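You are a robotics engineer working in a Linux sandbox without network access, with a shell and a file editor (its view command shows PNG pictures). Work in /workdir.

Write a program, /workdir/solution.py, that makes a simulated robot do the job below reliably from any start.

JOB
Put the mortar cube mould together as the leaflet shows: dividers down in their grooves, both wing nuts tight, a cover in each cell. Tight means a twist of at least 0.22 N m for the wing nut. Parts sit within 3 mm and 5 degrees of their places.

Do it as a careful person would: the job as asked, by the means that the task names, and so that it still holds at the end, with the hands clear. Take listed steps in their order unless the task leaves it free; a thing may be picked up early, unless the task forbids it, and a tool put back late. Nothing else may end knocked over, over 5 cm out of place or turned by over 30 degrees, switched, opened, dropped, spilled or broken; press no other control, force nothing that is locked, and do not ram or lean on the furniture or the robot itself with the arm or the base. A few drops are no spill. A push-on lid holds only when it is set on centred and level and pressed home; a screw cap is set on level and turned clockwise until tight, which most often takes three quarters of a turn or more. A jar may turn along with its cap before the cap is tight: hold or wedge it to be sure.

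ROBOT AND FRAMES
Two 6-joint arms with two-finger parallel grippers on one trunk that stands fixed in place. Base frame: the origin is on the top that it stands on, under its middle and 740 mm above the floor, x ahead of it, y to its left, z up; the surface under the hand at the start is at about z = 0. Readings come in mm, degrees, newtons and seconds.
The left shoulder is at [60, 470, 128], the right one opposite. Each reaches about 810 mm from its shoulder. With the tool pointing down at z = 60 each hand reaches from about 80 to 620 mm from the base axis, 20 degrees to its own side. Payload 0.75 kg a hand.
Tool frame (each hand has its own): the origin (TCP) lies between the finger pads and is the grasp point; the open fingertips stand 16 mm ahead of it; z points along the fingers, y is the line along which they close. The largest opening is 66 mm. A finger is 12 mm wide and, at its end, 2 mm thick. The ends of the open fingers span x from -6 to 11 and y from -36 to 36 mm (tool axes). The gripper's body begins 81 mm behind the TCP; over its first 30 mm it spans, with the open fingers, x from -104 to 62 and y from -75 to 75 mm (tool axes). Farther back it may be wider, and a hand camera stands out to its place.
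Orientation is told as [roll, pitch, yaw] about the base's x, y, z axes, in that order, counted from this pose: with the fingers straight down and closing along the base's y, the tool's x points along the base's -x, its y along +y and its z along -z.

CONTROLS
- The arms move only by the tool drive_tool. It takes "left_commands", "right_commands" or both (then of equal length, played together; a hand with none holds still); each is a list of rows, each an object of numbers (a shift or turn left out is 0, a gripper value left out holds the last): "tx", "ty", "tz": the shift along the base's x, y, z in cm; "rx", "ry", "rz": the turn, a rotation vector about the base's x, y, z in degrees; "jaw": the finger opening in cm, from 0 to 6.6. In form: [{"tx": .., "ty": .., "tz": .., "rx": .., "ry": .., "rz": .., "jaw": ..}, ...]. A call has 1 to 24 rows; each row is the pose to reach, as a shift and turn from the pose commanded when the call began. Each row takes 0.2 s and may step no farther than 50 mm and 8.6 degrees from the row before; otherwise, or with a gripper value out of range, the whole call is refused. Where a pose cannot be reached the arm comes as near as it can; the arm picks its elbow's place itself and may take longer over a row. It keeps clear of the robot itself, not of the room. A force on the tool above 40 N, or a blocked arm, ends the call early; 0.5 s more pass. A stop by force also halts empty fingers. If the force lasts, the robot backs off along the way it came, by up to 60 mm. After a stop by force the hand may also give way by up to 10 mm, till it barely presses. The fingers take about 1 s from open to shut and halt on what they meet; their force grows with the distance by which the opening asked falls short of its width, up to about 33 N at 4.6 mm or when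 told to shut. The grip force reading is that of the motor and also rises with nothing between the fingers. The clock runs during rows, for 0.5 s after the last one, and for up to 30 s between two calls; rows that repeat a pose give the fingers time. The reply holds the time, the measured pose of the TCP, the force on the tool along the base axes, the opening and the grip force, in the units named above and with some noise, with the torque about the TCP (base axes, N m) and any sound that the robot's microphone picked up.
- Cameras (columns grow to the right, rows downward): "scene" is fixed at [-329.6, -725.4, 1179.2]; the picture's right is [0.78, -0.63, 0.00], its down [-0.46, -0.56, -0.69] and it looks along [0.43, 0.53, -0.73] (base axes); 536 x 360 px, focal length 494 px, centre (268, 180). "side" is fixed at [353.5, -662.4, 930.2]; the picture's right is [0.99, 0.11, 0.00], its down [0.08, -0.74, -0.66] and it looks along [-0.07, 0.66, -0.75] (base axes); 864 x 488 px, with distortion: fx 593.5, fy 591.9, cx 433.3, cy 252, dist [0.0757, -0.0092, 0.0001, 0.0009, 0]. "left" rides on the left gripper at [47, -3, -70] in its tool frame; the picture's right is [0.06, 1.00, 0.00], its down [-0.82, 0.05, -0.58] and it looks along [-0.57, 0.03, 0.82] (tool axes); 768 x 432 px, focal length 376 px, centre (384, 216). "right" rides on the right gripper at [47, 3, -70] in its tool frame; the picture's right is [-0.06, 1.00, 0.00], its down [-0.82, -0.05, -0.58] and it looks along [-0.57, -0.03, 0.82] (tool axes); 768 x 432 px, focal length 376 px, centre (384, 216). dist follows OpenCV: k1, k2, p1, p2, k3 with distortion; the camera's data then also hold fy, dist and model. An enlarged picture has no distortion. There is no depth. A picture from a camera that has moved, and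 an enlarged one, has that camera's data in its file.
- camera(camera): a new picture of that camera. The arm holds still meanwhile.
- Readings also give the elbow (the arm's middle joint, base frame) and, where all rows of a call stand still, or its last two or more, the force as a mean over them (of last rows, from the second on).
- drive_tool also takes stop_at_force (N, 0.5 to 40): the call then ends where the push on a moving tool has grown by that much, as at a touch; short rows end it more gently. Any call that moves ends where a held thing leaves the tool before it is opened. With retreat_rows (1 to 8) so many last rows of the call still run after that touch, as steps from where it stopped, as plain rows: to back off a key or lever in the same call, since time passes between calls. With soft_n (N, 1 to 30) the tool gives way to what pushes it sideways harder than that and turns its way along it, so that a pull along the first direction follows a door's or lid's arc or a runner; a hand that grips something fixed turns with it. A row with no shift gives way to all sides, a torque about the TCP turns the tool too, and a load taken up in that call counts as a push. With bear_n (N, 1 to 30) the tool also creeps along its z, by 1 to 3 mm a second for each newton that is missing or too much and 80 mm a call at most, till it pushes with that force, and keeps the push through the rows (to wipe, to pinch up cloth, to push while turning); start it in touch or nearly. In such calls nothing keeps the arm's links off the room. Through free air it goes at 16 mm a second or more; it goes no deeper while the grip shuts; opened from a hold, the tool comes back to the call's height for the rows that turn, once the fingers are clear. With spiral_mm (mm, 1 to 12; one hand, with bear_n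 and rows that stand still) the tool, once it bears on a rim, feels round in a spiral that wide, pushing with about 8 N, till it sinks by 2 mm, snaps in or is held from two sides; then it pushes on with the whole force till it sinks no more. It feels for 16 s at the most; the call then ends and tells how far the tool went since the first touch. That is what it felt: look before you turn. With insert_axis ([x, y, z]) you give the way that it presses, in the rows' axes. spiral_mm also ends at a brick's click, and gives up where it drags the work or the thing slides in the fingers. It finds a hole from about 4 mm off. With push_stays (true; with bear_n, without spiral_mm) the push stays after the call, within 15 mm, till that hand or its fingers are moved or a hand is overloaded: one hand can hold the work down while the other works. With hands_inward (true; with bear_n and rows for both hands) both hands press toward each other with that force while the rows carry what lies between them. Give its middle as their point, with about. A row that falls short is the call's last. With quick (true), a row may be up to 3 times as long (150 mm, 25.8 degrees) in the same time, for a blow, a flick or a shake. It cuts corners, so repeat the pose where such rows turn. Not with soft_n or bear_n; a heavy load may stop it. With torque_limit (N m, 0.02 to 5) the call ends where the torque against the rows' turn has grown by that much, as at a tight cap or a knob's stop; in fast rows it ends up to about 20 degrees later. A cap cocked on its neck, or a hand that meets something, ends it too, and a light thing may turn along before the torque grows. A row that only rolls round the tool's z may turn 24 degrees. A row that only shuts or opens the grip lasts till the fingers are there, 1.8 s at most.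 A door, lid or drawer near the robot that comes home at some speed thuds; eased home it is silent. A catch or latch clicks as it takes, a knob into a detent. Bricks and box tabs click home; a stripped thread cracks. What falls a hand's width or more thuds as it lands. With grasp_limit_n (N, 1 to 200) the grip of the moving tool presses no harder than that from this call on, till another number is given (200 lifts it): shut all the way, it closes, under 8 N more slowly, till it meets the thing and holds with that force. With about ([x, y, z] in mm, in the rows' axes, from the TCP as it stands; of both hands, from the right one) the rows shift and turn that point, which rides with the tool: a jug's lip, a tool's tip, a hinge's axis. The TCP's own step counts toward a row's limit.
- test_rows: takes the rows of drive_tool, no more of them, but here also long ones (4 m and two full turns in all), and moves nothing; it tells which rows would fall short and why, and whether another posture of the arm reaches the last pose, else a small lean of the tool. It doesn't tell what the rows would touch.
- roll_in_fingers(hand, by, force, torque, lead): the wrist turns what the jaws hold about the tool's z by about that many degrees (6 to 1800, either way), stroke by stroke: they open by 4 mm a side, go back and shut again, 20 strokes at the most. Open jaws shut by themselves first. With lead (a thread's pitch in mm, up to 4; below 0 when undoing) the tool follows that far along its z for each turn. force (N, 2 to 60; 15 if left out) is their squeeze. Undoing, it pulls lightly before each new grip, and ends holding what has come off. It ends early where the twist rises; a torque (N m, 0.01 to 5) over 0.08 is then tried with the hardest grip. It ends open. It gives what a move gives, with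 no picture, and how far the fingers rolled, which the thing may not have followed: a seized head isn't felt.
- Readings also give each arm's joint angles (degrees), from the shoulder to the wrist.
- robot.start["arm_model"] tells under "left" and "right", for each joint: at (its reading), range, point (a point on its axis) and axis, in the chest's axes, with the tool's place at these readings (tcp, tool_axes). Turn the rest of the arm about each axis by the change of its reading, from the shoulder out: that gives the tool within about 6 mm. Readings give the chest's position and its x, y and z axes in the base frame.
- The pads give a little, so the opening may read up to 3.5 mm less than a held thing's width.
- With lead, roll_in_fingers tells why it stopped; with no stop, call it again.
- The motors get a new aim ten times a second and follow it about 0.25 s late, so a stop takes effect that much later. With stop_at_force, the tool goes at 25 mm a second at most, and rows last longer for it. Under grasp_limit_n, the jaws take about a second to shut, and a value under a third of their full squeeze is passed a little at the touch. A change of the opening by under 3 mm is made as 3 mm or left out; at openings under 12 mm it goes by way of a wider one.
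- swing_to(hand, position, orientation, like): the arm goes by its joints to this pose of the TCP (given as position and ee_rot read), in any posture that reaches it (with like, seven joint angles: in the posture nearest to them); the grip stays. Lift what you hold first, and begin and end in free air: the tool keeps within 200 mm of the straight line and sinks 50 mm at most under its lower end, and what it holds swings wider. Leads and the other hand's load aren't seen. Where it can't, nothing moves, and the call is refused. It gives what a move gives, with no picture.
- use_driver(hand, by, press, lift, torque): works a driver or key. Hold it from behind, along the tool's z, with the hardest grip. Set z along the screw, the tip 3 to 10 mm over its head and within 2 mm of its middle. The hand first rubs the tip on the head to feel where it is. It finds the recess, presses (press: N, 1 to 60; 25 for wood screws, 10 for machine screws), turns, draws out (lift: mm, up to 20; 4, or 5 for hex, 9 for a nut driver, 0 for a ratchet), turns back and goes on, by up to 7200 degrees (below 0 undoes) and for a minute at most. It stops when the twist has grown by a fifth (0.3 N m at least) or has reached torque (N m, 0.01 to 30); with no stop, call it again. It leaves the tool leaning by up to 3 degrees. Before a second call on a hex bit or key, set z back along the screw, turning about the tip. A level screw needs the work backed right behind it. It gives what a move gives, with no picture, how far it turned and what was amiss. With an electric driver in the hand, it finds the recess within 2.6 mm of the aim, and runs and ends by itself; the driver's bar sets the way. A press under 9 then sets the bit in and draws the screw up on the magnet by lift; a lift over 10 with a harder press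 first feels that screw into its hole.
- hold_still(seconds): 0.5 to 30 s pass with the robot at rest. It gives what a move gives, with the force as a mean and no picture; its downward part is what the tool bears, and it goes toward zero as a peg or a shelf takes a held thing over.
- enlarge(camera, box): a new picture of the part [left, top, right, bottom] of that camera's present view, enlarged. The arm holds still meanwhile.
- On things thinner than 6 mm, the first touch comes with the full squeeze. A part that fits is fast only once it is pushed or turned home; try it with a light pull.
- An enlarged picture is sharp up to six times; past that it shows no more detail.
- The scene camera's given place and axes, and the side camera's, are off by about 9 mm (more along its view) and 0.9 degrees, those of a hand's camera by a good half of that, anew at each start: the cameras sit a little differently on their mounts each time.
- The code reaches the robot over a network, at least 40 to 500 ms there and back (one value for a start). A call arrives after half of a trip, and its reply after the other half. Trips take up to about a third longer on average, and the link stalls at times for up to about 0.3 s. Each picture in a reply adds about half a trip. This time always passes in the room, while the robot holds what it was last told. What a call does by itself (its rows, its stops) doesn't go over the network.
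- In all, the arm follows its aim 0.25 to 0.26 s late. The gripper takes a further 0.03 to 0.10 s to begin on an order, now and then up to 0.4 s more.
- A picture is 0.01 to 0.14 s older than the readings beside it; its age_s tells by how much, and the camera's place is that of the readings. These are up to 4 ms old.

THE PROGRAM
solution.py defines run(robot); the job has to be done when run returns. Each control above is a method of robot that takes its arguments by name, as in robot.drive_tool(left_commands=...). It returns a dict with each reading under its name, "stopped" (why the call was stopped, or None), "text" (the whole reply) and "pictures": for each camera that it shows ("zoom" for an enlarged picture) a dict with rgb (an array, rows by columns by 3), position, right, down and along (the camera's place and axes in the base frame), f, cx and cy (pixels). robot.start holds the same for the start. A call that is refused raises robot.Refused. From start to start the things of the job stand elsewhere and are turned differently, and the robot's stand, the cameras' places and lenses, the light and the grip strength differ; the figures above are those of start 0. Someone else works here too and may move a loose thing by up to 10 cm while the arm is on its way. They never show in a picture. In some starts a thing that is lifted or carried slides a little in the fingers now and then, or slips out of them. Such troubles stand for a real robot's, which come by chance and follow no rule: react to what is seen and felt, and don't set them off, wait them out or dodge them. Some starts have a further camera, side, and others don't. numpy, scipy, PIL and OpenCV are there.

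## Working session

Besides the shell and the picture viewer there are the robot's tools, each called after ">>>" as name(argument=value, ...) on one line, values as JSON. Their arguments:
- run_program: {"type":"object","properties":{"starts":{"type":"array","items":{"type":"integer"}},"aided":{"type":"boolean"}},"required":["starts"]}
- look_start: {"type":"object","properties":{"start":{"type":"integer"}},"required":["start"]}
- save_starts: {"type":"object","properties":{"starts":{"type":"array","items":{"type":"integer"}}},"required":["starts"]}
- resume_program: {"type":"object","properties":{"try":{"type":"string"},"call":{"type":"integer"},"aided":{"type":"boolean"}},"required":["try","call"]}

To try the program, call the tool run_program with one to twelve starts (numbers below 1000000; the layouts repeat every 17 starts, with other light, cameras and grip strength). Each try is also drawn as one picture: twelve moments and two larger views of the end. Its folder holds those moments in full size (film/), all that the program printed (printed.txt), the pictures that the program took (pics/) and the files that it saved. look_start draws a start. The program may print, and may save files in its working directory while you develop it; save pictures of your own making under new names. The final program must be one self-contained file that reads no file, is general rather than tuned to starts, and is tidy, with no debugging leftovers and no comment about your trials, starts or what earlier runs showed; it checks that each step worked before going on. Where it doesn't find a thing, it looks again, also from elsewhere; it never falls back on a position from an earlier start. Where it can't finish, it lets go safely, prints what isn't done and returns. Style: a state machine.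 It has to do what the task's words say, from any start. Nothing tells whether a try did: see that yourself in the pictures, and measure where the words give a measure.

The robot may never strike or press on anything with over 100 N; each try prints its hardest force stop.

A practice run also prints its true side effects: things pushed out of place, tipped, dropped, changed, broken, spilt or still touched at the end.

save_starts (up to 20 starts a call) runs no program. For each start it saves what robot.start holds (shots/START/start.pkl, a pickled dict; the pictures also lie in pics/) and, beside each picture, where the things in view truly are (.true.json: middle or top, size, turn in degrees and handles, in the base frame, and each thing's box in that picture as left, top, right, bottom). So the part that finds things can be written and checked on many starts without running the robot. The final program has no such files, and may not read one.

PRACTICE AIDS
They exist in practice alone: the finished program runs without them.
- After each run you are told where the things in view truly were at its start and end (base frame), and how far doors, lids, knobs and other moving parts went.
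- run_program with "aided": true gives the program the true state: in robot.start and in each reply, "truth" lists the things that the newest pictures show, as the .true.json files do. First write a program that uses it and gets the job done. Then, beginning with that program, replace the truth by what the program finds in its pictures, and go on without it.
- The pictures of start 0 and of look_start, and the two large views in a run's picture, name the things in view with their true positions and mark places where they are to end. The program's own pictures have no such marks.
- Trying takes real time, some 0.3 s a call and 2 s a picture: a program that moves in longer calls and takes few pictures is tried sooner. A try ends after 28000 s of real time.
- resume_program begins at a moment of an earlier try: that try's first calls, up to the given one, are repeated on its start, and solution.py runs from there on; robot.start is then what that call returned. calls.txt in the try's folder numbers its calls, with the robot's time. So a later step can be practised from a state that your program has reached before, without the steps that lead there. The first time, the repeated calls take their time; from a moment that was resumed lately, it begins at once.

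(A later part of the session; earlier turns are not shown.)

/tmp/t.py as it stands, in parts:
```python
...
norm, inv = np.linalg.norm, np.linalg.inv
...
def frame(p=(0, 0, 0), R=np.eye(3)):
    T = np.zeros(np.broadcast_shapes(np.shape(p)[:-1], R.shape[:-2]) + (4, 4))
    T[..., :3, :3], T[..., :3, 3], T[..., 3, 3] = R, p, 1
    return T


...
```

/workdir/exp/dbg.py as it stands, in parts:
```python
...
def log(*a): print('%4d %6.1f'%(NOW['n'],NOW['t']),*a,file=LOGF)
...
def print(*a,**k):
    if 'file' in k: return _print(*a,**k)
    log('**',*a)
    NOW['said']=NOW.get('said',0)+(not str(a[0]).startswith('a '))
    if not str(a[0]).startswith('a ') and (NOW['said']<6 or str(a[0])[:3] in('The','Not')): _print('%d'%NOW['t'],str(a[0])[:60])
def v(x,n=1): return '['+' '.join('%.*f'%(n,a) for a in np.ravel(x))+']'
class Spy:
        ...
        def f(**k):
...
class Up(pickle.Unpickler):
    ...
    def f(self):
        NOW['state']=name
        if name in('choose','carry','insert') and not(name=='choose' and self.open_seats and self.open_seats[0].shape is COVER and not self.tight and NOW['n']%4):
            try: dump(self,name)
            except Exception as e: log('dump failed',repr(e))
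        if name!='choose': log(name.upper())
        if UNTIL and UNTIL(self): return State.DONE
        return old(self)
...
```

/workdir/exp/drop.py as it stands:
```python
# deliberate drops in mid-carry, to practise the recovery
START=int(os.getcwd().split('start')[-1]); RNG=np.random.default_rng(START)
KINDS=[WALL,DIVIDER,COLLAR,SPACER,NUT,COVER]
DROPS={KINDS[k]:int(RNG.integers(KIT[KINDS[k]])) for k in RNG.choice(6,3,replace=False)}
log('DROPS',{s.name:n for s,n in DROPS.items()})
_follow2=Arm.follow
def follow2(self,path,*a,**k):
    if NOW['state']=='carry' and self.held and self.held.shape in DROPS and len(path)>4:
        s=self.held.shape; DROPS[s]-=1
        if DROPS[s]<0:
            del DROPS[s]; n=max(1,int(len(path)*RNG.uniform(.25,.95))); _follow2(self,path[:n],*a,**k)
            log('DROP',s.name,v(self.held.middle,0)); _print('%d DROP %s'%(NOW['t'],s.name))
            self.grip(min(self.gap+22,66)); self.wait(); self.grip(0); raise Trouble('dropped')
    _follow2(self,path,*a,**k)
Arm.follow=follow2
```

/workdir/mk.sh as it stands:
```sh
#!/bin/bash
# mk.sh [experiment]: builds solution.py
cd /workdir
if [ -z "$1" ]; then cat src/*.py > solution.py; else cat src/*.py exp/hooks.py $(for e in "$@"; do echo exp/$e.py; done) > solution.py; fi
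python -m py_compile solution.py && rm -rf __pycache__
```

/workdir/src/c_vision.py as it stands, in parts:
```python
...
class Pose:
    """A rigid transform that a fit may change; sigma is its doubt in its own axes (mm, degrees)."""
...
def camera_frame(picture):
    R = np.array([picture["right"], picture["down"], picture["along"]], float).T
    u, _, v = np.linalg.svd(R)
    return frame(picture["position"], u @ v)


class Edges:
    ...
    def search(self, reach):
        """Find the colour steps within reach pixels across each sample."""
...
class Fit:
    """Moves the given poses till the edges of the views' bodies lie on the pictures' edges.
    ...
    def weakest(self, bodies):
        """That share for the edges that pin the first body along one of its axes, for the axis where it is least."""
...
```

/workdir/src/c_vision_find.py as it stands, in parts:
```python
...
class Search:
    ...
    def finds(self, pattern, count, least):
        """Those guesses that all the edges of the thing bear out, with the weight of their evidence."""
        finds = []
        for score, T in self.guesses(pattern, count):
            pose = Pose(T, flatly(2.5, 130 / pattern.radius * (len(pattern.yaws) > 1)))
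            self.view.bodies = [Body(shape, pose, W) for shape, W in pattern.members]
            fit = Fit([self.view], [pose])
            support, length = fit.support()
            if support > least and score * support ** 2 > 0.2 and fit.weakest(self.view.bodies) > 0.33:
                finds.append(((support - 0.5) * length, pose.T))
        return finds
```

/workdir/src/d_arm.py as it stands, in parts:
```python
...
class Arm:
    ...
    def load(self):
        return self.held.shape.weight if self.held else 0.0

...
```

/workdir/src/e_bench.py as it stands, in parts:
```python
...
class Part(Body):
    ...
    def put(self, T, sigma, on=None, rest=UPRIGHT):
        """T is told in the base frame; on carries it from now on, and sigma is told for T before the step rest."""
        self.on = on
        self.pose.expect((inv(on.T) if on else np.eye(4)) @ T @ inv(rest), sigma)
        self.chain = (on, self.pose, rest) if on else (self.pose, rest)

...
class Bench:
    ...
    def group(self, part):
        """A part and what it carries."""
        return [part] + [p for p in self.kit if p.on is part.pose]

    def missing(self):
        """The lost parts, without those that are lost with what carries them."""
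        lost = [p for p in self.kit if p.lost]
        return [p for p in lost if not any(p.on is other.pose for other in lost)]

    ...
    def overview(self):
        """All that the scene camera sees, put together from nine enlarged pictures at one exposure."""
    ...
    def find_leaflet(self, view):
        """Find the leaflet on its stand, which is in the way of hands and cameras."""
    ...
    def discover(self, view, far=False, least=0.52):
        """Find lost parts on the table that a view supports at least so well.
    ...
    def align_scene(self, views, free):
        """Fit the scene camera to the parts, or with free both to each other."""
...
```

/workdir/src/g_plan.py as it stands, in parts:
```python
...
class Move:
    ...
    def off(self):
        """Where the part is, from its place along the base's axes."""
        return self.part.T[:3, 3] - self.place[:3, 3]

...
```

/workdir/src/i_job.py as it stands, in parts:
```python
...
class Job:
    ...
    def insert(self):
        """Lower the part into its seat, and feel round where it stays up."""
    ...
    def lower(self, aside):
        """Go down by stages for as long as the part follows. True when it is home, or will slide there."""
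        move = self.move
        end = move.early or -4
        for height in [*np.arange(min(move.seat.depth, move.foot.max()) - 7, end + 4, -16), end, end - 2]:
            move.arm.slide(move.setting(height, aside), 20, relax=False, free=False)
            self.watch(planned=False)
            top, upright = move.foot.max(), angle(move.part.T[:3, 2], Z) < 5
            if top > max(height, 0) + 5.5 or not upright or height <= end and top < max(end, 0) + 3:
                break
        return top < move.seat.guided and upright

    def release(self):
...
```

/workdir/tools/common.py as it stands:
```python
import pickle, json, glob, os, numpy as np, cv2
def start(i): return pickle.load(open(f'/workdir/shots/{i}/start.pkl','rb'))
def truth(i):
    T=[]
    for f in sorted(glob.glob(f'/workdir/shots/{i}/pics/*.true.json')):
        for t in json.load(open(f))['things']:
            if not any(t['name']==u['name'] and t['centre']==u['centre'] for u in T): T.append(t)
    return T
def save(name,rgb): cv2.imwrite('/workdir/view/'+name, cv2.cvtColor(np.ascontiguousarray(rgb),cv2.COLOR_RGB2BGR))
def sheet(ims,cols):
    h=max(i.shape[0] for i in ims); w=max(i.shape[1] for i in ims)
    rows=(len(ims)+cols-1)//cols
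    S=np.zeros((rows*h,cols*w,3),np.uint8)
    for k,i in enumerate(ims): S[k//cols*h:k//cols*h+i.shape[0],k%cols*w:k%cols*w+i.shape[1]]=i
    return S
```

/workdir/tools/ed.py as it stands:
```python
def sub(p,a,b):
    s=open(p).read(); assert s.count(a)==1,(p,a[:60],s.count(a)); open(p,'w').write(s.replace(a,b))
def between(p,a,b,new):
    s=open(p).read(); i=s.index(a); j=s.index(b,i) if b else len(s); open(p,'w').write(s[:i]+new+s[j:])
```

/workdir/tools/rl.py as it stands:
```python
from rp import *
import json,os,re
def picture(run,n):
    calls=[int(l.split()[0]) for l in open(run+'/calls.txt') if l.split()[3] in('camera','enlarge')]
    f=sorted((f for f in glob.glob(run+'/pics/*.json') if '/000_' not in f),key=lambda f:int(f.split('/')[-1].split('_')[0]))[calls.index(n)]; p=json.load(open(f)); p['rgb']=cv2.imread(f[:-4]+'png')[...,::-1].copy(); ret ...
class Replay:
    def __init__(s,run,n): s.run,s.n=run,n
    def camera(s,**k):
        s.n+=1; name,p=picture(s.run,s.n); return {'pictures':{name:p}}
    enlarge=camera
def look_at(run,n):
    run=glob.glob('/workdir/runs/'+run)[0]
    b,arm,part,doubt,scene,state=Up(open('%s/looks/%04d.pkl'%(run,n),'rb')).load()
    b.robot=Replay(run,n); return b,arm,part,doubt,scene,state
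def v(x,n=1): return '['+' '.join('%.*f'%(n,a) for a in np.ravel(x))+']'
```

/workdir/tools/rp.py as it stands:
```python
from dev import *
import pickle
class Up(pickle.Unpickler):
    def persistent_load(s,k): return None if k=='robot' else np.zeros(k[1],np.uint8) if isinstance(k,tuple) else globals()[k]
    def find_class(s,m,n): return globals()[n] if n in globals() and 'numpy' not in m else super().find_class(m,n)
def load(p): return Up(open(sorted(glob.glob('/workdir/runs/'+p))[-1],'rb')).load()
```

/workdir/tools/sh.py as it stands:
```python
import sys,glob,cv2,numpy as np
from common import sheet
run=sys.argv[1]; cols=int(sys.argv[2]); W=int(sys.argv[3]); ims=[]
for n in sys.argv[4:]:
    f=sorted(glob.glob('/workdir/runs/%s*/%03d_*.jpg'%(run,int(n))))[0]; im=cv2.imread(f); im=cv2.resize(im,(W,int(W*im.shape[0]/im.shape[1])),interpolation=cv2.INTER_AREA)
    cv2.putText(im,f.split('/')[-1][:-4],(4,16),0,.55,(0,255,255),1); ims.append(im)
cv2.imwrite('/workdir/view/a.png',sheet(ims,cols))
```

```bash
cd /workdir/tools; cat > t38.py <<'EOF'
# replay of the first survey: t38.py runs...; prints the weakest values of the accepted finds
from rl import *
def survey(run):
    run=glob.glob('/workdir/runs/'+run)[0]
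    job=Up(open(sorted(glob.glob(run+'/job_*_choose.pkl'))[0],'rb')).load(); b=job.bench
    old={p:(p.lost,p.middle) for p in b.kit}
    L=[l.split() for l in open(run+'/calls.txt')]; n=[int(l[0]) for l in L if l[3]=='enlarge'][0]-2
    b.robot=Replay(run,n); b.leaflet=None; b.overhead=Pose(camera_frame(picture(run,n+1)[1]),(11,.7))
    for p in b.kit:
        p.lost=True; p.falls=[]
        if not p.on: p.put(frame(X*5000),(0,0))
    view=b.overview()
    for _ in range(2):
        b.find_leaflet(view); b.discover(view,far=True); b.align_scene([view],free=True)
    W=[]
    for p in b.kit:
        if not p.lost and not p.on:
            view.bodies=[q for q in b.kit if not q.lost]; f=Fit([view],[],1); W.append((f.weakest(b.group(p)),p.shape.name))
    print(run[-12:],'old missing',[p.shape.name for p in b.kit if old[p][0]],'new',[p.shape.name for p in b.missing()],['%.2f %s'%w for w in sorted(W)[:2]],flush=True)
for r in sys.argv[1:]: survey(r)
EOF
ls -d ../runs/04[5-9]* | xargs -n1 basename > /tmp/l; (OMP_NUM_THREADS=1 python t38.py $(sed -n 1~2p /tmp/l) > /tmp/o1 2>&1 & OMP_NUM_THREADS=1 python t38.py $(sed -n 2~2p /tmp/l) > /tmp/o2 2>&1; wait); cat /tmp/o1 /tmp/o2 | cut -c1-150
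```

```text
045_start102 old missing [] new [] ['0.65 cover', '0.69 cover']
046_start122 old missing [] new [] ['0.65 rack', '0.74 collar']
046_start124 old missing [] new [] ['0.71 cover', '0.76 wall']
046_start128 old missing ['cover', 'wing nut'] new ['cover', 'wing nut'] ['0.72 plate', '0.79 wall']
046_start134 old missing [] new [] ['0.61 cover', '0.77 cover']
048_start143 old missing [] new [] ['0.50 spacer', '0.65 cover']
049_start142 old missing [] new [] ['0.59 cover', '0.75 cover']
049_start146 old missing [] new [] ['0.74 cover', '0.79 rack']
049_start148 old missing [] new [] ['0.59 cover', '0.69 cover']
049_start152 old missing [] new [] ['0.72 plate', '0.81 rack']
046_start120 old missing [] new [] ['0.72 wing nut', '0.76 plate']
046_start123 old missing [] new [] ['0.73 cover', '0.74 plate']
046_start126 old missing [] new [] ['0.54 spacer', '0.68 wall']
046_start133 old missing [] new [] ['0.71 plate', '0.80 cover']
047_start150 old missing [] new [] ['0.69 cover', '0.79 wing nut']
049_start138 old missing [] new [] ['0.72 cover', '0.80 wing nut']
049_start144 old missing ['spacer'] new ['spacer'] ['0.81 cover', '0.81 cover']
049_start147 old missing ['wall'] new ['wall'] ['0.72 cover', '0.74 wing nut']
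049_start149 old missing [] new [] ['0.65 cover', '0.78 rack']
049_start167 old missing [] new [] ['0.71 cover', '0.78 wing nut']
```

```bash
cd /workdir; sed -i 's/fit.weakest(self.view.bodies) > 0.33/fit.weakest(self.view.bodies) > 0.4/' src/c_vision_find.py; ./mk.sh dbg drop
```

```text
(no output)
```

>>> run_program(starts=[171])

```text
start 171: the program ran to its end; ended at 1865 s after 856 calls; force stops 0; side effects: none; picture: runs/050_start171/film.png
truly, at the start (base frame, mm): mould plate middle [369.0, 120.0, 49.0], turned -86.0 degrees; mould wall middle [531.0, 373.0, 25.0], turned 4.0 degrees; mould wall middle [511.0, -5.0, 25.0], turned 92.0 degrees; divider middle [370.0, 424.0, 31.0], turned -101.0 degrees; divider middle [363.0, 389.0, 31.0], turned -101.0 degrees; divider middle [356.0, 354.0, 31.0], turned -101.0 degrees; divider middle [349.0, 318.0, 31.0], turned -101.0 degrees; filling collar middle [392.0, -194.0, 10.0], turned 3.0 degrees; spacer middle [376.0, -92.0, 10.0], turned 32.0 degrees; spacer middle [268.0, -266.0, 10.0], turned -82.0 degrees; cell cover middle [359.0, 523.0, 20.0], turned 94.0 degrees; cell cover middle [209.0, 281.0, 20.0], turned 94.0 degrees; cell cover middle [467.0, 533.0, 20.0], turned 17.0 degrees; wing nut middle [254.0, -29.0, 9.0], turned 92.0 degrees; wing nut middle [252.0, 167.0, 9.0], turned 74.0 degrees; pier brick middle [438.0, -359.0, 17.0], turned 93.0 degrees
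truly, at the end (base frame, mm): mould plate middle [369.0, 120.0, 49.0], turned -86.0 degrees; mould wall middle [401.0, 123.0, 39.0], turned -86.0 degrees; mould wall middle [336.0, 118.0, 39.0], turned 94.0 degrees; divider middle [362.0, 204.0, 39.0], turned -86.0 degrees; divider middle [372.0, 92.0, 39.0], turned -86.0 degrees; divider middle [367.0, 148.0, 39.0], turned -86.0 degrees; divider middle [375.0, 36.0, 39.0], turned 94.0 degrees; filling collar middle [369.0, 120.0, 74.0], turned 94.0 degrees; spacer middle [359.0, 245.0, 80.0], turned -63.0 degrees; spacer middle [379.0, -5.0, 80.0], turned 88.0 degrees; cell cover middle [359.0, 523.0, 20.0], turned 94.0 degrees; cell cover middle [209.0, 281.0, 20.0], turned 94.0 degrees; cell cover middle [467.0, 533.0, 20.0], turned 17.0 degrees; wing nut middle [366.0, -2.0, 23.0], turned 97.0 degrees; wing nut middle [252.0, 167.0, 9.0], turned 74.0 degrees; keystone middle [474.0, -780.0, 36.0], turned -95.0 degrees
223 DROP wall
228 carry: dropped
313 carry: the wall has slid in the fingers
981 DROP spacer
986 carry: dropped
1284 reach: the wing nut has moved
1312 DROP wing nut
1317 carry: dropped
1864 Not done: wing nut, wing nut, cover, cover, cover, tightenin
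```

```bash
cd /workdir; awk '/DROP wing nut/{f=1} f' runs/050_start171/log.txt | cut -c1-170 | head -50
```

```text
 707 1312.6 DROP wing nut [279 -103 108]
 710 1317.2    route from [46.1 34.2 84.9 28.3 94.1 -114.4] goal [39.6 29.9 79.2 52.6 64.0 86.7] now [43.3 26.1 83.6 38.1 87.6 -36.1] F [6.1 3.8 1.5]
 710 1317.2 ** carry: dropped
 710 1317.2 RECOVER
 713 1321.9 SEEK
 716 1326.1   look#219 x1 r hand [-0.1 -0.8 0.5 -0.3 0.1 -0.1] sup [0.80 2668.40] 0.4s
 717 1326.1   rummage wing nut [278 -103 9] [300 -103 12] up [0.00 0.00 1.00] yaw 158 free False 7s 
 717 1326.1   takes False [-95.9 102.8 -87.7  89.9  -5.   -4.4]
 717 1326.1   takes False [-80.8 322.2 -96.7   0.    0.    4.1]
 717 1326.1   takes False [147.6 168.  -87.7  89.9  -5.   -4.4]
 717 1326.1   takes False [ 45.2 104.  -96.7   0.    0.    4.1]
 719 1326.1   plan wing nut right at [300 -103 0] -> seat [386 -29 97] tilt 20/20 q3 108/67 cost 1.7 early 0 0.2s
 719 1326.1 REACH
 721 1339.0   look#220 x1 r hand [-0.7 0.2 -0.3 -0.1 0.0 0.2] sup [0.88 3079.48] 0.5s | wing nut [0.4 0.3 0.0 0.0 0.0 -0.5] sup [0.95 256.12 0.94] gap 57.9 
 721 1339.0 GRASP
 728 1354.2 CARRY
 730 1354.2   look#221 x1 r hand [-0.1 0.1 -0.1 -0.2 0.1 0.0] sup [0.88 1994.17] 0.5s | wing nut [-1.8 -0.0 -0.3 0.1 -0.4 0.0] sup [0.93 233.52 0.91] gap 42.9 
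 731 1354.2   plan wing nut right at [301 -104 24] -> seat [386 -29 97] tilt 20/20 q3 107/68 cost 0.8 early 0 0.0s
 734 1361.5   look#223 x1 r hand [0.3 0.6 0.1 0.3 -0.1 0.0] sup [0.91 3023.41] 0.8s | wing nut [0.0 -0.1 -0.0 -0.2 0.1 -0.1] sup [0.92 232.43 0.91] gap 42.9 
 734 1361.5 INSERT
 735 1364.9      slide [1.4 0.9 3.1] dq [0.10 0.21 -0.02 -0.17 -0.33 0.26] err [-0.10 -0.21 -0.09 0.13 -0.38 -0.21] F [2 4 6] 
 736 1366.5      slide [-0.6 -1.0 -1.4] dq [0.10 0.30 0.61 -0.12 -0.23 0.17] err [0.01 -0.07 0.33 -0.06 -0.03 0.42] F [3 4 6] 
 738 1366.5   look#225 x1 r hand [0.6 0.2 0.8 -0.0 0.0 0.0] sup [0.91 2920.56] 0.8s | wing nut [-0.1 -0.1 0.1 -0.1 0.2 -0.0] sup [0.94 231.73 0.93] gap 42.9 
 739 1369.8      slide [-1.1 -1.3 -1.0] dq [-0.07 0.03 0.19 0.25 -0.65 -0.65] err [0.08 0.02 0.02 -0.22 0.49 0.16] F [-7 -11 -4] 
 740 1371.1      slide [0.7 1.4 -2.7] dq [-0.08 0.05 0.34 0.23 -0.92 -0.19] err [-0.05 0.56 -0.46 0.23 0.10 -0.12] F [-5 -7 2] 
 741 1373.2      slide [1.4 1.5 2.6] dq [0.05 -0.80 -0.86 -0.28 1.46 0.23] err [-0.10 0.09 -0.55 0.22 0.04 -0.27] F [-2 -2 -10] 
 742 1374.8      slide [1.5 -0.2 0.7] dq [0.10 -0.00 1.07 -0.20 -0.65 0.23] err [0.01 -0.11 0.11 -0.44 -0.35 -0.08] F [9 10 5] 
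 744 1374.8   look#227 x1 r hand [0.3 0.1 0.2 -0.0 0.1 0.0] sup [0.91 2875.78] 0.7s | wing nut [0.1 -0.1 -0.1 -0.1 -0.1 -0.1] sup [0.92 232.31 0.92] gap 42.9 
 745 1378.1      slide [-1.3 -1.5 -0.9] dq [-0.00 0.32 0.05 0.42 0.05 0.11] err [0.04 -0.28 0.59 -0.06 -0.13 0.21] F [-2 -3 2] 
 746 1379.4      slide [-1.0 0.8 1.2] dq [-0.04 0.35 -0.23 0.07 -0.30 -0.24] err [0.03 -0.07 -0.10 0.31 0.10 -0.20] F [-11 -14 -2] 
 747 1380.9      slide [-0.1 0.9 -0.6] dq [-0.03 -0.18 -1.23 -0.36 1.47 0.31] err [0.00 0.09 -0.02 0.18 -0.16 -0.04] F [-2 -1 -8] 
 748 1382.3      slide [1.1 -0.8 1.4] dq [-0.00 -0.01 0.54 -0.16 -0.45 0.00] err [-0.02 0.05 -0.39 -0.36 0.45 -0.02] F [4 3 0] 
 750 1382.3   look#229 x1 r hand [-0.5 -0.2 -1.2 0.1 -0.1 0.1] sup [0.91 2906.96] 0.8s | wing nut [-0.0 -0.1 0.1 -0.1 -0.0 -0.1] sup [0.93 232.84 0.92] gap 42.9 
 751 1385.6      slide [-0.0 0.3 -0.5] dq [0.00 0.16 0.82 0.48 -0.90 -0.16] err [0.04 0.08 -0.04 -0.04 -0.02 0.28] F [3 3 7] 
 752 1386.9      slide [-0.8 1.5 0.4] dq [-0.04 -0.01 0.39 0.06 -0.41 -0.31] err [0.07 -0.02 0.01 0.28 -0.23 -0.27] F [8 12 4] 
 753 1388.4      slide [1.1 -2.5 -3.5] dq [-0.07 -0.23 -1.33 -0.33 1.79 0.39] err [-0.30 -0.04 0.71 0.19 -0.41 -0.29] F [-2 -2 -10] 
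 754 1389.7      slide [0.5 0.5 2.1] dq [0.30 0.13 -0.19 -0.17 -0.20 0.25] err [-0.01 0.06 -0.48 0.00 0.35 0.21] F [-11 -18 -5] 
 756 1389.7   look#231 x1 r hand [-0.3 -0.0 0.4 -0.0 0.0 -0.1] sup [0.91 2956.52] 0.8s | wing nut [0.0 -0.1 -0.1 -0.1 -0.1 -0.1] sup [0.92 233.40 0.92] gap 42.9 
 757 1393.1      slide [0.6 -0.5 0.5] dq [0.03 -0.01 0.92 -0.06 -0.79 -0.10] err [0.02 0.06 -0.24 -0.32 0.29 -0.11] F [9 11 4] 
 758 1394.4      slide [-1.8 0.7 -1.6] dq [-0.02 0.01 0.60 0.33 -0.72 0.08] err [0.26 -0.08 0.44 -0.20 -0.40 0.57] F [9 11 4] 
 758 1394.4   entry [1.9 0.1 2.4 -0.0 0.0 -0.3]
 759 1396.5      slide [-2.8 1.8 4.4] dq [-0.26 0.34 0.67 0.25 -0.96 -0.67] err [0.23 -0.29 -0.32 0.31 0.44 -0.08] F [6 9 13] push
 761 1396.5   look#233 x1 r hand [-0.0 -0.1 -0.1 -0.0 -0.1 0.1] sup [0.91 2991.51] 0.8s | wing nut [0.0 -0.0 -0.0 0.1 0.1 0.0] sup [0.93 232.29 0.92] gap 42.9 
 761 1396.5   lower True [3.3 -0.5 0.6 -0.2 -0.2 0.1] F [6.2 9.4 12.8]
 761 1396.5 RELEASE
 764 1404.0 CHECK
 766 1404.0   look#235 x3 r hand [-0.0 -0.1 -0.1 0.1 0.1 0.0] sup [0.86 4274.60] 2.1s | wing nut [-0.0 0.0 0.0 0.0 0.0 0.0] sup [0.21 249.97 0.18] gap 57.9 
 766 1404.0    LOST wing nut [386 -29 97] [0.21 249.97]
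 766 1404.0   takes False [0. 0. 0. 0. 0. 0.]
 770 1411.9   look#237 x3 r hand [0.8 -0.3 -0.7 -0.1 -0.1 -0.0] sup [0.83 8047.62] 2.4s | wing nut [0.0 0.0 0.0 0.0 0.0 0.0] sup [0.16 372.57 0.15] gap 66.0 
```

```bash
cd /workdir; awk '$1>770' runs/050_start171/log.txt | grep -v "takes\|slide" | cut -c1-150 | head -30; echo; cat > tools/t39.py <<'EOF'
# lateral offsets at entry and after lowering, against the outcome of the check
import glob,re,sys,numpy as np
from collections import defaultdict
D=defaultdict(list)
for f in sorted(glob.glob('/workdir/runs/0[45]*/log.txt')):
    if f.split('/')[-2]<'045': continue
    kind=None; last=None
    for l in open(f):
        if m:=re.search(r'plan (.*?) (left|right) at',l): kind=m[1]
        if m:=re.search(r'entry \[(.*?)\]',l): entry=np.array(m[1].split(),float)
        if m:=re.search(r'lower (\w+) \[(.*?)\]',l): last=(np.hypot(*entry[:2]),np.hypot(*np.array(m[2].split(),float)[:2]),float(m[2].split()[2])) if m[1]=='True' else None
        if last and ('is in place' in l or 'does not sit' in l): D[kind].append((*last,'in place' in l)); last=None
for k,L in D.items():
    A=np.array(L); ok=A[:,3]>0; print(k,len(A),'ok: entry/after pct50,90,100',np.percentile(A[ok,0],[50,90,100]).round(1),np.percentile(A[ok,1],[50,90,100]).round(1),'bad',A[~ok,:3].round(1).tolist())
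EOF
python tools/t39.py
```

```text
 775 1424.0   look#239 x3 r hand [0.8 0.9 0.2 0.2 0.2 0.1] sup [0.84 3730.68] 1.7s | wing nut [-0.0 0.0 0.0 0.0 0.0 0.0] sup [0.23 338.03 0.21] gap 66
 775 1424.0 ** check: the wing nut does not sit right
 775 1424.0 RECOVER
 777 1429.8 SEEK
 780 1434.6   look#240 x3 r hand [0.2 -0.0 -0.3 0.1 -0.1 0.0] sup [0.83 3647.12] 1.2s | wing nut [-0.0 0.0 0.0 0.0 0.0 0.0] sup [0.27 299.52 0.25] gap
 781 1434.6   rummage wing nut [386 -29 109] [366 -37 35] up [0.77 -0.60 0.22] yaw -111 free True 7s 
 781 1434.6 ** choose: no way is found to take a wing nut to its place
 781 1434.6 RECOVER
 783 1463.5 SEEK
 786 1466.0   look#241 x1 r hand [0.1 -0.0 0.1 -0.1 -0.0 -0.0] sup [0.89 3739.17] 0.5s
 786 1466.0    BACK wing nut [354 -38 31] [0.70 204.03]
 786 1466.0 ** choose: no way is found to take a wing nut to its place
 786 1466.0 RECOVER
 788 1490.1 SEEK
 791 1492.3   look#242 x1 r hand [0.1 -0.2 0.1 -0.0 0.0 -0.1] sup [0.88 3708.61] 0.5s
 791 1492.3    BACK wing nut [354 -38 31] [0.74 197.70]
 791 1492.3 ** choose: no way is found to take a wing nut to its place
 791 1492.3 RECOVER
 793 1517.6 SEEK
 796 1519.8   look#243 x1 r hand [0.1 0.3 0.1 -0.0 0.0 0.0] sup [0.89 3706.70] 0.5s
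 796 1519.8    BACK wing nut [354 -38 31] [0.71 196.50]
 796 1519.8 ** choose: no way is found to take a wing nut to its place
 796 1519.8 RECOVER
 798 1543.8 SEEK
 801 1546.0   look#244 x1 r hand [-0.1 -0.2 -0.1 0.0 -0.0 -0.0] sup [0.88 3752.57] 0.5s
 801 1546.0    BACK wing nut [354 -38 31] [0.71 193.17]
 801 1546.0 ** choose: no way is found to take a wing nut to its place
 801 1546.0 RECOVER
 803 1571.8 SEEK
 806 1574.0   look#245 x1 r hand [0.2 0.1 -0.4 -0.0 -0.0 0.1] sup [0.88 3728.72] 0.6s

wall 41 ok: entry/after pct50,90,100 [0.6 1.  1.7] [0.8 1.2 2. ] bad []
divider 80 ok: entry/after pct50,90,100 [0.6 1.3 2.3] [0.9 1.9 5.1] bad [[0.6, 0.8, 13.4], [0.8, 0.7, 7.0]]
collar 19 ok: entry/after pct50,90,100 [0.5 0.7 2.4] [0.8 1.4 1.6] bad []
spacer 37 ok: entry/after pct50,90,100 [0.5 0.8 0.9] [0.8 1.1 1.6] bad []
wing nut 34 ok: entry/after pct50,90,100 [0.6 0.9 1.2] [0.4 0.7 1. ] bad [[1.9, 3.3, 0.6]]
cover 48 ok: entry/after pct50,90,100 [0.6 0.8 1.2] [0.9 1.2 2.2] bad []
```

```bash
cd /workdir/tools; python sh.py 050_start171 2 700 239 241; ls ../runs/050_start171/film | tail -3
```

```text
09_1273s.png
10_1570s.png
11_1865s.png
```

View /workdir/view/a.png

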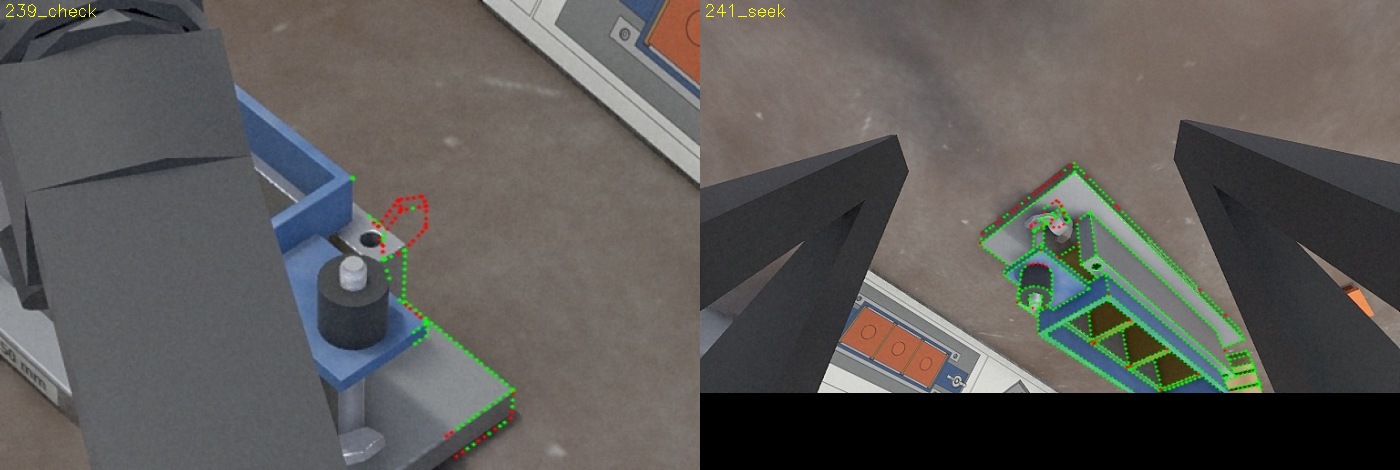

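```bash
cd /workdir; cat > /tmp/e.py <<'EOF'
import sys; sys.path.insert(0,'/workdir/tools')
from ed import *
F='/workdir/src/i_job.py'
sub(F,'''        return top < move.seat.guided and upright
''','''        return top < move.seat.guided and upright and norm(move.off[:2]) < 2.4 + move.early / 6
''')
sub('/workdir/exp/dbg.py',"if not str(a[0]).startswith('a ') and (NOW['said']<6 or","if not str(a[0]).startswith('a ') and 'dropped' not in a[0] and (NOW['said']<6 or")
EOF
python /tmp/e.py; ./mk.sh dbg drop; cat tools/sum.py
```

```text
import sys,glob,re
for d in sorted(glob.glob('/workdir/runs/%s*'%sys.argv[1])):
    L=open(d+'/log.txt').read().split('\n'); print('==',d.split('/')[-1],int(d.split('start')[-1])%17,L[-2][:90])
    c=0; lows=[]
    for l in L[:-2]:
        if '** a ' in l: c+=1
        elif re.search(r'\*\*|LOST|heard|Traceback|-> SPOT|lower False|discover.*\[\(.*\] missing \[\] $',l): print('  [%d]'%c,re.sub(r'\s+',' ',l.replace('; the commanded pose is now the measured one','').replace('the readings are from after the stop',''))[:150])
```

>>> run_program(starts=[170,172,173,174,175,177,178,181,182,184])

```text
start 170: the program ran to its end; ended at 2876 s after 1305 calls; force stops 0; side effects: none; picture: runs/051_start170/film.png
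truly, at the start (base frame, mm): mould plate middle [352.0, 115.0, 49.0], turned -90.0 degrees; mould wall middle [521.0, 466.0, 25.0], turned -107.0 degrees; mould wall middle [478.0, 70.0, 25.0], turned 98.0 degrees; divider middle [217.0, 392.0, 31.0], turned -107.0 degrees; divider middle [206.0, 357.0, 31.0], turned -107.0 degrees; divider middle [196.0, 323.0, 31.0], turned -107.0 degrees; divider middle [186.0, 288.0, 31.0], turned -107.0 degrees; filling collar middle [284.0, -204.0, 10.0], turned -9.0 degrees; spacer middle [266.0, -26.0, 10.0], turned 116.0 degrees; spacer middle [472.0, -130.0, 10.0], turned -40.0 degrees; cell cover middle [217.0, 177.0, 20.0], turned -115.0 degrees; cell cover middle [298.0, 357.0, 20.0], turned 1.0 degrees; cell cover middle [387.0, 325.0, 20.0], turned 111.0 degrees; wing nut middle [151.0, 59.0, 9.0], turned -149.0 degrees; wing nut middle [416.0, -89.0, 9.0], turned -52.0 degrees; pier brick middle [438.0, -359.0, 17.0], turned 93.0 degrees
truly, at the end (base frame, mm): mould plate middle [352.0, 115.0, 49.0], turned -90.0 degrees; mould wall middle [384.0, 114.0, 39.0], turned -90.0 degrees; mould wall middle [320.0, 114.0, 39.0], turned 90.0 degrees; divider middle [352.0, 30.0, 39.0], turned 90.0 degrees; divider middle [351.0, 198.0, 39.0], turned 90.0 degrees; divider middle [353.0, 86.0, 39.0], turned 90.0 degrees; divider middle [353.0, 142.0, 39.0], turned -90.0 degrees; filling collar middle [352.0, 115.0, 74.0], turned 90.0 degrees; spacer middle [352.0, 241.0, 80.0], turned 156.0 degrees; spacer middle [352.0, -11.0, 80.0], turned -9.0 degrees; cell cover middle [353.0, 169.0, 78.0], turned 0.0 degrees; cell cover middle [353.0, 57.0, 78.0], turned 90.0 degrees; cell cover middle [353.0, 114.0, 78.0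], turned 0.0 degrees; wing nut middle [352.0, 241.0, 102.0], turned -9.0 degrees; wing nut middle [352.0, -11.0, 102.0], turned 22.0 degrees; keystone middle [474.0, -780.0, 36.0], turned -95.0 degrees
811 DROP spacer
985 reach: the spacer has moved
1030 reach: the spacer has moved
1075 reach: the spacer has moved
1252 carry: the spacer has slid in the fingers
1722 DROP wing nut
2706 DROP cover
2876 The mould is together.

start 172: the program ran to its end; ended at 2323 s after 1237 calls; force stops 0; side effects: none; picture: runs/051_start172/film.png
truly, at the start (base frame, mm): mould plate middle [345.0, 42.0, 49.0], turned 88.0 degrees; mould wall middle [493.0, 240.0, 25.0], turned -100.0 degrees; mould wall middle [475.0, -25.0, 25.0], turned 87.0 degrees; divider middle [231.0, 402.0, 31.0], turned -71.0 degrees; divider middle [243.0, 368.0, 31.0], turned -71.0 degrees; divider middle [255.0, 334.0, 31.0], turned -71.0 degrees; divider middle [267.0, 300.0, 31.0], turned -71.0 degrees; filling collar middle [391.0, -209.0, 10.0], turned 169.0 degrees; spacer middle [230.0, 215.0, 10.0], turned 120.0 degrees; spacer middle [186.0, -112.0, 10.0], turned -54.0 degrees; cell cover middle [403.0, 310.0, 20.0], turned 8.0 degrees; cell cover middle [269.0, 485.0, 20.0], turned -111.0 degrees; cell cover middle [448.0, 521.0, 20.0], turned -17.0 degrees; wing nut middle [242.0, -32.0, 9.0], turned -150.0 degrees; wing nut middle [189.0, 114.0, 9.0], turned 159.0 degrees; pier brick middle [438.0, -359.0, 17.0], turned 93.0 degrees
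truly, at the end (base frame, mm): mould plate middle [345.0, 42.0, 49.0], turned 88.0 degrees; mould wall middle [312.0, 43.0, 39.0], turned 88.0 degrees; mould wall middle [377.0, 41.0, 39.0], turned -92.0 degrees; divider middle [341.0, -42.0, 39.0], turned 89.0 degrees; divider middle [348.0, 126.0, 39.0], turned 89.0 degrees; divider middle [344.0, 14.0, 39.0], turned 89.0 degrees; divider middle [346.0, 70.0, 39.0], turned 89.0 degrees; filling collar middle [345.0, 41.0, 74.0], turned -92.0 degrees; spacer middle [348.0, 168.0, 80.0], turned -141.0 degrees; spacer middle [341.0, -84.0, 80.0], turned -152.0 degrees; cell cover middle [347.0, 98.0, 78.0], turned 89.0 degrees; cell cover middle [342.0, -14.0, 78.0], turned -2.0 degrees; cell cover middle [344.0, 41.0, 78.0], turned -91.0 degrees; wing nut middle [349.0, 168.0, 102.0], turned 127.0 degrees; wing nut middle [341.0, -84.0, 102.0], turned -79.0 degrees; keystone middle [474.0, -780.0, 36.0], turned -95.0 degrees
190 DROP wall
213 reach: the wall has moved
223 reach: the wall has moved
397 grasp: the left hand was stopped: stopped in row 9 (left han
517 DROP divider
1155 DROP wing nut
2322 The mould is together.

start 173: the program ran to its end; ended at 1089 s after 723 calls; force stops 0; side effects: none; picture: runs/051_start173/film.png
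truly, at the start (base frame, mm): mould plate middle [321.0, 56.0, 49.0], turned -87.0 degrees; mould wall middle [447.0, 219.0, 25.0], turned 100.0 degrees; mould wall middle [465.0, -202.0, 25.0], turned 105.0 degrees; divider middle [291.0, 356.0, 31.0], turned -79.0 degrees; divider middle [298.0, 321.0, 31.0], turned -79.0 degrees; divider middle [305.0, 286.0, 31.0], turned -79.0 degrees; divider middle [311.0, 250.0, 31.0], turned -79.0 degrees; filling collar middle [239.0, -283.0, 10.0], turned 12.0 degrees; spacer middle [116.0, -14.0, 10.0], turned -102.0 degrees; spacer middle [448.0, 9.0, 10.0], turned 2.0 degrees; cell cover middle [113.0, 163.0, 20.0], turned 116.0 degrees; cell cover middle [430.0, 436.0, 20.0], turned -6.0 degrees; cell cover middle [574.0, 367.0, 20.0], turned 48.0 degrees; wing nut middle [466.0, 61.0, 9.0], turned 47.0 degrees; wing nut middle [451.0, -51.0, 9.0], turned -85.0 degrees; pier brick middle [438.0, -409.0, 17.0], turned 93.0 degrees
truly, at the end (base frame, mm): mould plate middle [321.0, 56.0, 49.0], turned -87.0 degrees; mould wall middle [308.0, 216.0, 22.0], turned -172.0 degrees; mould wall middle [289.0, 55.0, 39.0], turned 93.0 degrees; divider middle [291.0, 356.0, 31.0], turned -79.0 degrees; divider middle [298.0, 321.0, 31.0], turned -79.0 degrees; divider middle [305.0, 286.0, 31.0], turned -79.0 degrees; divider middle [311.0, 254.0, 31.0], turned -79.0 degrees; filling collar middle [239.0, -283.0, 10.0], turned 12.0 degrees; spacer middle [116.0, -14.0, 10.0], turned -102.0 degrees; spacer middle [448.0, 9.0, 10.0], turned 2.0 degrees; cell cover middle [113.0, 163.0, 20.0], turned 116.0 degrees; cell cover middle [430.0, 436.0, 20.0], turned -6.0 degrees; cell cover middle [574.0, 367.0, 20.0], turned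 48.0 degrees; wing nut middle [466.0, 61.0, 9.0], turned 47.0 degrees; wing nut middle [451.0, -51.0, 9.0], turned -85.0 degrees; keystone middle [474.0, -830.0, 36.0], turned -95.0 degrees
183 DROP wall
425 insert: the wall does not go down
616 insert: the wall does not go down
833 insert: the wall does not go down
919 choose: no way is found to take a wall to its place
1089 Not done: wall, divider, divider, divider, divider, collar,

start 174: the simulator could not run this start; take another

start 175: the program ran to its end; ended at 990 s after 556 calls; force stops 0; side effects: none; picture: runs/051_start175/film.png
truly, at the start (base frame, mm): mould plate middle [350.0, 113.0, 49.0], turned -88.0 degrees; mould wall middle [476.0, 132.0, 25.0], turned 74.0 degrees; mould wall middle [189.0, 149.0, 25.0], turned 98.0 degrees; divider middle [269.0, 404.0, 31.0], turned -94.0 degrees; divider middle [266.0, 368.0, 31.0], turned -94.0 degrees; divider middle [264.0, 332.0, 31.0], turned -94.0 degrees; divider middle [261.0, 297.0, 31.0], turned -94.0 degrees; filling collar middle [377.0, -190.0, 10.0], turned 0.0 degrees; spacer middle [65.0, 225.0, 10.0], turned 165.0 degrees; spacer middle [256.0, -289.0, 10.0], turned -63.0 degrees; cell cover middle [365.0, 359.0, 20.0], turned 50.0 degrees; cell cover middle [333.0, 531.0, 20.0], turned 25.0 degrees; cell cover middle [492.0, 368.0, 20.0], turned 143.0 degrees; wing nut middle [111.0, 33.0, 9.0], turned -1.0 degrees; wing nut middle [180.0, -32.0, 9.0], turned -66.0 degrees; pier brick middle [438.0, -359.0, 17.0], turned 93.0 degrees
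truly, at the end (base frame, mm): mould plate middle [350.0, 113.0, 49.0], turned -88.0 degrees; mould wall middle [317.0, 112.0, 39.0], turned 92.0 degrees; mould wall middle [382.0, 114.0, 39.0], turned -88.0 degrees; divider middle [347.0, 197.0, 39.0], turned -88.0 degrees; divider middle [352.0, 28.0, 39.0], turned 92.0 degrees; divider middle [350.0, 85.0, 39.0], turned -88.0 degrees; divider middle [349.0, 141.0, 39.0], turned -89.0 degrees; filling collar middle [403.0, -77.0, 10.0], turned -159.0 degrees; spacer middle [65.0, 225.0, 10.0], turned 165.0 degrees; spacer middle [256.0, -289.0, 10.0], turned -63.0 degrees; cell cover middle [365.0, 359.0, 20.0], turned 50.0 degrees; cell cover middle [333.0, 531.0, 20.0], turned 25.0 degrees; cell cover middle [492.0, 368.0, 20.0], turned 143.0 degrees; wing nut middle [111.0, 33.0, 9.0], turned -1.0 degrees; wing nut middle [180.0, -32.0, 9.0], turned -66.0 degrees; keystone middle [474.0, -780.0, 36.0], turned -95.0 degrees
186 DROP wall
616 carry: the divider has slid in the fingers
820 DROP collar
831 choose: no way is found to take a collar to its place
867 choose: no way is found to take a collar to its place
989 Not done: collar, spacer, spacer, wing nut, wing nut, cover,

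start 177: the program ran to its end; ended at 1037 s after 517 calls; force stops 0; side effects: none; picture: runs/051_start177/film.png
truly, at the start (base frame, mm): mould plate middle [349.0, 77.0, 49.0], turned -91.0 degrees; mould wall middle [482.0, 240.0, 25.0], turned -84.0 degrees; mould wall middle [436.0, 21.0, 25.0], turned 92.0 degrees; divider middle [297.0, 420.0, 31.0], turned -68.0 degrees; divider middle [310.0, 387.0, 31.0], turned -68.0 degrees; divider middle [324.0, 354.0, 31.0], turned -68.0 degrees; divider middle [337.0, 320.0, 31.0], turned -68.0 degrees; filling collar middle [341.0, -190.0, 10.0], turned 4.0 degrees; spacer middle [258.0, 12.0, 10.0], turned -58.0 degrees; spacer middle [279.0, -287.0, 10.0], turned 119.0 degrees; cell cover middle [451.0, 507.0, 20.0], turned 124.0 degrees; cell cover middle [420.0, 329.0, 20.0], turned 88.0 degrees; cell cover middle [220.0, 224.0, 20.0], turned 136.0 degrees; wing nut middle [478.0, -38.0, 9.0], turned -87.0 degrees; wing nut middle [194.0, 35.0, 9.0], turned -4.0 degrees; slotted block middle [317.0, 370.0, 8.0], turned -68.0 degrees
truly, at the end (base frame, mm): mould plate middle [349.0, 77.0, 49.0], turned -91.0 degrees; mould wall middle [317.0, 77.0, 39.0], turned 89.0 degrees; mould wall middle [381.0, 76.0, 39.0], turned -91.0 degrees; divider middle [348.0, -8.0, 39.0], turned 89.0 degrees; divider middle [351.0, 160.0, 39.0], turned -91.0 degrees; divider middle [349.0, 48.0, 39.0], turned 89.0 degrees; divider middle [349.0, 104.0, 39.0], turned 89.0 degrees; filling collar middle [231.0, 18.0, 10.0], turned 92.0 degrees; spacer middle [219.0, 10.0, 10.0], turned -141.0 degrees; spacer middle [279.0, -287.0, 10.0], turned 119.0 degrees; cell cover middle [451.0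, 507.0, 20.0], turned 124.0 degrees; cell cover middle [420.0, 329.0, 20.0], turned 88.0 degrees; cell cover middle [220.0, 224.0, 20.0], turned 136.0 degrees; wing nut middle [478.0, -38.0, 9.0], turned -87.0 degrees; wing nut middle [177.0, 37.0, 9.0], turned -18.0 degrees; keystone middle [474.0, -780.0, 36.0], turned -95.0 degrees
720 DROP collar
889 choose: no way is found to take a collar to its place
910 choose: no way is found to take a collar to its place
918 choose: no way is found to take a collar to its place
925 choose: no way is found to take a collar to its place
1036 Not done: collar, spacer, spacer, wing nut, wing nut, cover,

start 178: the program ran to its end; ended at 1933 s after 737 calls; force stops 0; side effects: none; picture: runs/051_start178/film.png
truly, at the start (base frame, mm): mould plate middle [263.0, 241.0, 49.0], turned -170.0 degrees; mould wall middle [502.0, 276.0, 25.0], turned -84.0 degrees; mould wall middle [404.0, 39.0, 25.0], turned 177.0 degrees; divider middle [244.0, 481.0, 31.0], turned -109.0 degrees; divider middle [232.0, 446.0, 31.0], turned -109.0 degrees; divider middle [221.0, 412.0, 31.0], turned -109.0 degrees; divider middle [209.0, 378.0, 31.0], turned -109.0 degrees; filling collar middle [179.0, -147.0, 10.0], turned -154.0 degrees; spacer middle [178.0, 111.0, 10.0], turned 111.0 degrees; spacer middle [508.0, -91.0, 10.0], turned -169.0 degrees; cell cover middle [366.0, 541.0, 20.0], turned -115.0 degrees; cell cover middle [632.0, 453.0, 20.0], turned -25.0 degrees; cell cover middle [356.0, 433.0, 20.0], turned 50.0 degrees; wing nut middle [142.0, 17.0, 9.0], turned 149.0 degrees; wing nut middle [366.0, -76.0, 9.0], turned 139.0 degrees; arch slab middle [362.0, -575.0, 45.0], turned -90.0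 degrees
truly, at the end (base frame, mm): mould plate middle [263.0, 241.0, 49.0], turned -170.0 degrees; mould wall middle [257.0, 273.0, 39.0], turned 10.0 degrees; mould wall middle [269.0, 209.0, 39.0], turned -170.0 degrees; divider middle [181.0, 227.0, 39.0], turned -170.0 degrees; divider middle [291.0, 247.0, 39.0], turned -170.0 degrees; divider middle [236.0, 236.0, 39.0], turned -170.0 degrees; divider middle [345.0, 256.0, 39.0], turned -170.0 degrees; filling collar middle [262.0, 241.0, 74.0], turned -170.0 degrees; spacer middle [274.0, 246.0, 24.0], turned 121.0 degrees; spacer middle [508.0, -91.0, 10.0], turned -169.0 degrees; cell cover middle [366.0, 541.0, 20.0], turned -115.0 degrees; cell cover middle [632.0, 453.0, 20.0], turned -25.0 degrees; cell cover middle [354.0, 434.0, 20.0], turned 51.0 degrees; wing nut middle [142.0, 17.0, 9.0], turned 149.0 degrees; wing nut middle [366.0, -76.0, 9.0], turned 139.0 degrees; skewback middle [348.0, -836.0, 19.0], turned -94.0 degrees
110 calibrate: the right hand's pictures do not fit the kit
174 DROP wall
734 insert: the divider has slid in the fingers
946 insert: the divider has slid in the fingers
1024 insert: the divider has slid in the fingers
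1175 DROP collar
1323 DROP spacer
1933 Not done: spacer, spacer, wing nut, wing nut, cover, cover,

start 181: the program ran to its end; ended at 2002 s after 1201 calls; force stops 2, the hardest at 40 N; side effects: none; picture: runs/051_start181/film.png
truly, at the start (base frame, mm): mould plate middle [324.0, 127.0, 49.0], turned -91.0 degrees; mould wall middle [496.0, 126.0, 25.0], turned -87.0 degrees; mould wall middle [319.0, -285.0, 25.0], turned 4.0 degrees; divider middle [271.0, 463.0, 31.0], turned -117.0 degrees; divider middle [255.0, 431.0, 31.0], turned -117.0 degrees; divider middle [238.0, 399.0, 31.0], turned -117.0 degrees; divider middle [222.0, 367.0, 31.0], turned -117.0 degrees; filling collar middle [365.0, -198.0, 10.0], turned 4.0 degrees; spacer middle [421.0, 183.0, 10.0], turned -98.0 degrees; spacer middle [149.0, -2.0, 10.0], turned -8.0 degrees; cell cover middle [598.0, 472.0, 20.0], turned 84.0 degrees; cell cover middle [402.0, 325.0, 20.0], turned 156.0 degrees; cell cover middle [200.0, 271.0, 20.0], turned -36.0 degrees; wing nut middle [176.0, 144.0, 9.0], turned -39.0 degrees; wing nut middle [208.0, -24.0, 9.0], turned 55.0 degrees; pier brick middle [438.0, -359.0, 17.0], turned 93.0 degrees
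truly, at the end (base frame, mm): mould plate middle [324.0, 127.0, 49.0], turned -91.0 degrees; mould wall middle [356.0, 126.0, 39.0], turned -91.0 degrees; mould wall middle [292.0, 127.0, 39.0], turned 89.0 degrees; divider middle [324.0, 154.0, 39.0], turned -91.0 degrees; divider middle [323.0, 98.0, 39.0], turned -91.0 degrees; divider middle [325.0, 210.0, 39.0], turned -91.0 degrees; divider middle [323.0, 42.0, 39.0], turned 89.0 degrees; filling collar middle [324.0, 126.0, 74.0], turned 89.0 degrees; spacer middle [147.0, 378.0, 10.0], turned 178.0 degrees; spacer middle [326.0, 252.0, 80.0], turned 15.0 degrees; cell cover middle [598.0, 472.0, 20.0], turned 84.0 degrees; cell cover middle [402.0, 325.0, 20.0], turned 156.0 degrees; cell cover middle [200.0, 271.0, 20.0], turned -37.0 degrees; wing nut middle [173.0, 145.0, 9.0], turned -40.0 degrees; wing nut middle [208.0, -24.0, 9.0], turned 55.0 degrees; keystone middle [474.0, -780.0, 36.0], turned -95.0 degrees
786 DROP collar
934 insert: the right hand was stopped: stopped in row 7 (right 
944 carry: the right hand was stopped: stopped in row 5 (right h
1052 DROP spacer
1188 reach: the spacer has moved
2002 Not done: spacer, wing nut, wing nut, cover, cover, cover, t

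start 182: the program ran to its end; ended at 5113 s after 2053 calls; force stops 0; side effects: none; picture: runs/051_start182/film.png
truly, at the start (base frame, mm): mould plate middle [352.0, 65.0, 49.0], turned -90.0 degrees; mould wall middle [229.0, 156.0, 25.0], turned 96.0 degrees; mould wall middle [446.0, -80.0, 25.0], turned 96.0 degrees; divider middle [130.0, 305.0, 31.0], turned -85.0 degrees; divider middle [133.0, 269.0, 31.0], turned -85.0 degrees; divider middle [137.0, 233.0, 31.0], turned -85.0 degrees; divider middle [140.0, 198.0, 31.0], turned -85.0 degrees; filling collar middle [543.0, -294.0, 10.0], turned 2.0 degrees; spacer middle [298.0, -124.0, 10.0], turned 38.0 degrees; spacer middle [162.0, -90.0, 10.0], turned 140.0 degrees; cell cover middle [320.0, 489.0, 20.0], turned 99.0 degrees; cell cover middle [328.0, 300.0, 20.0], turned 23.0 degrees; cell cover middle [460.0, 295.0, 20.0], turned 119.0 degrees; wing nut middle [468.0, 145.0, 9.0], turned -36.0 degrees; wing nut middle [505.0, -206.0, 9.0], turned 103.0 degrees; pier brick middle [438.0, -409.0, 17.0], turned 93.0 degrees
truly, at the end (base frame, mm): mould plate middle [352.0, 65.0, 49.0], turned -90.0 degrees; mould wall middle [320.0, 65.0, 39.0], turned 90.0 degrees; mould wall middle [384.0, 64.0, 39.0], turned -90.0 degrees; divider middle [352.0, -20.0, 39.0], turned 90.0 degrees; divider middle [352.0, 148.0, 39.0], turned -90.0 degrees; divider middle [351.0, 36.0, 39.0], turned 90.0 degrees; divider middle [353.0, 93.0, 39.0], turned -90.0 degrees; filling collar middle [352.0, 65.0, 74.0], turned 90.0 degrees; spacer middle [352.0, 191.0, 80.0], turned 14.0 degrees; spacer middle [351.0, -61.0, 80.0], turned -25.0 degrees; cell cover middle [353.0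, 7.0, 78.0], turned -90.0 degrees; cell cover middle [353.0, 121.0, 78.0], turned 0.0 degrees; cell cover middle [358.0, 56.0, 77.0], turned -108.0 degrees; wing nut middle [352.0, 191.0, 102.0], turned 49.0 degrees; wing nut middle [351.0, -61.0, 102.0], turned -8.0 degrees; keystone middle [474.0, -830.0, 36.0], turned -95.0 degrees
168 DROP wall
182 reach: the wall has moved
1012 DROP spacer
2416 DROP cover
3344 insert: the cover has slid in the fingers
5112 Not done: cover

start 184: the simulator could not run this start; take another
```

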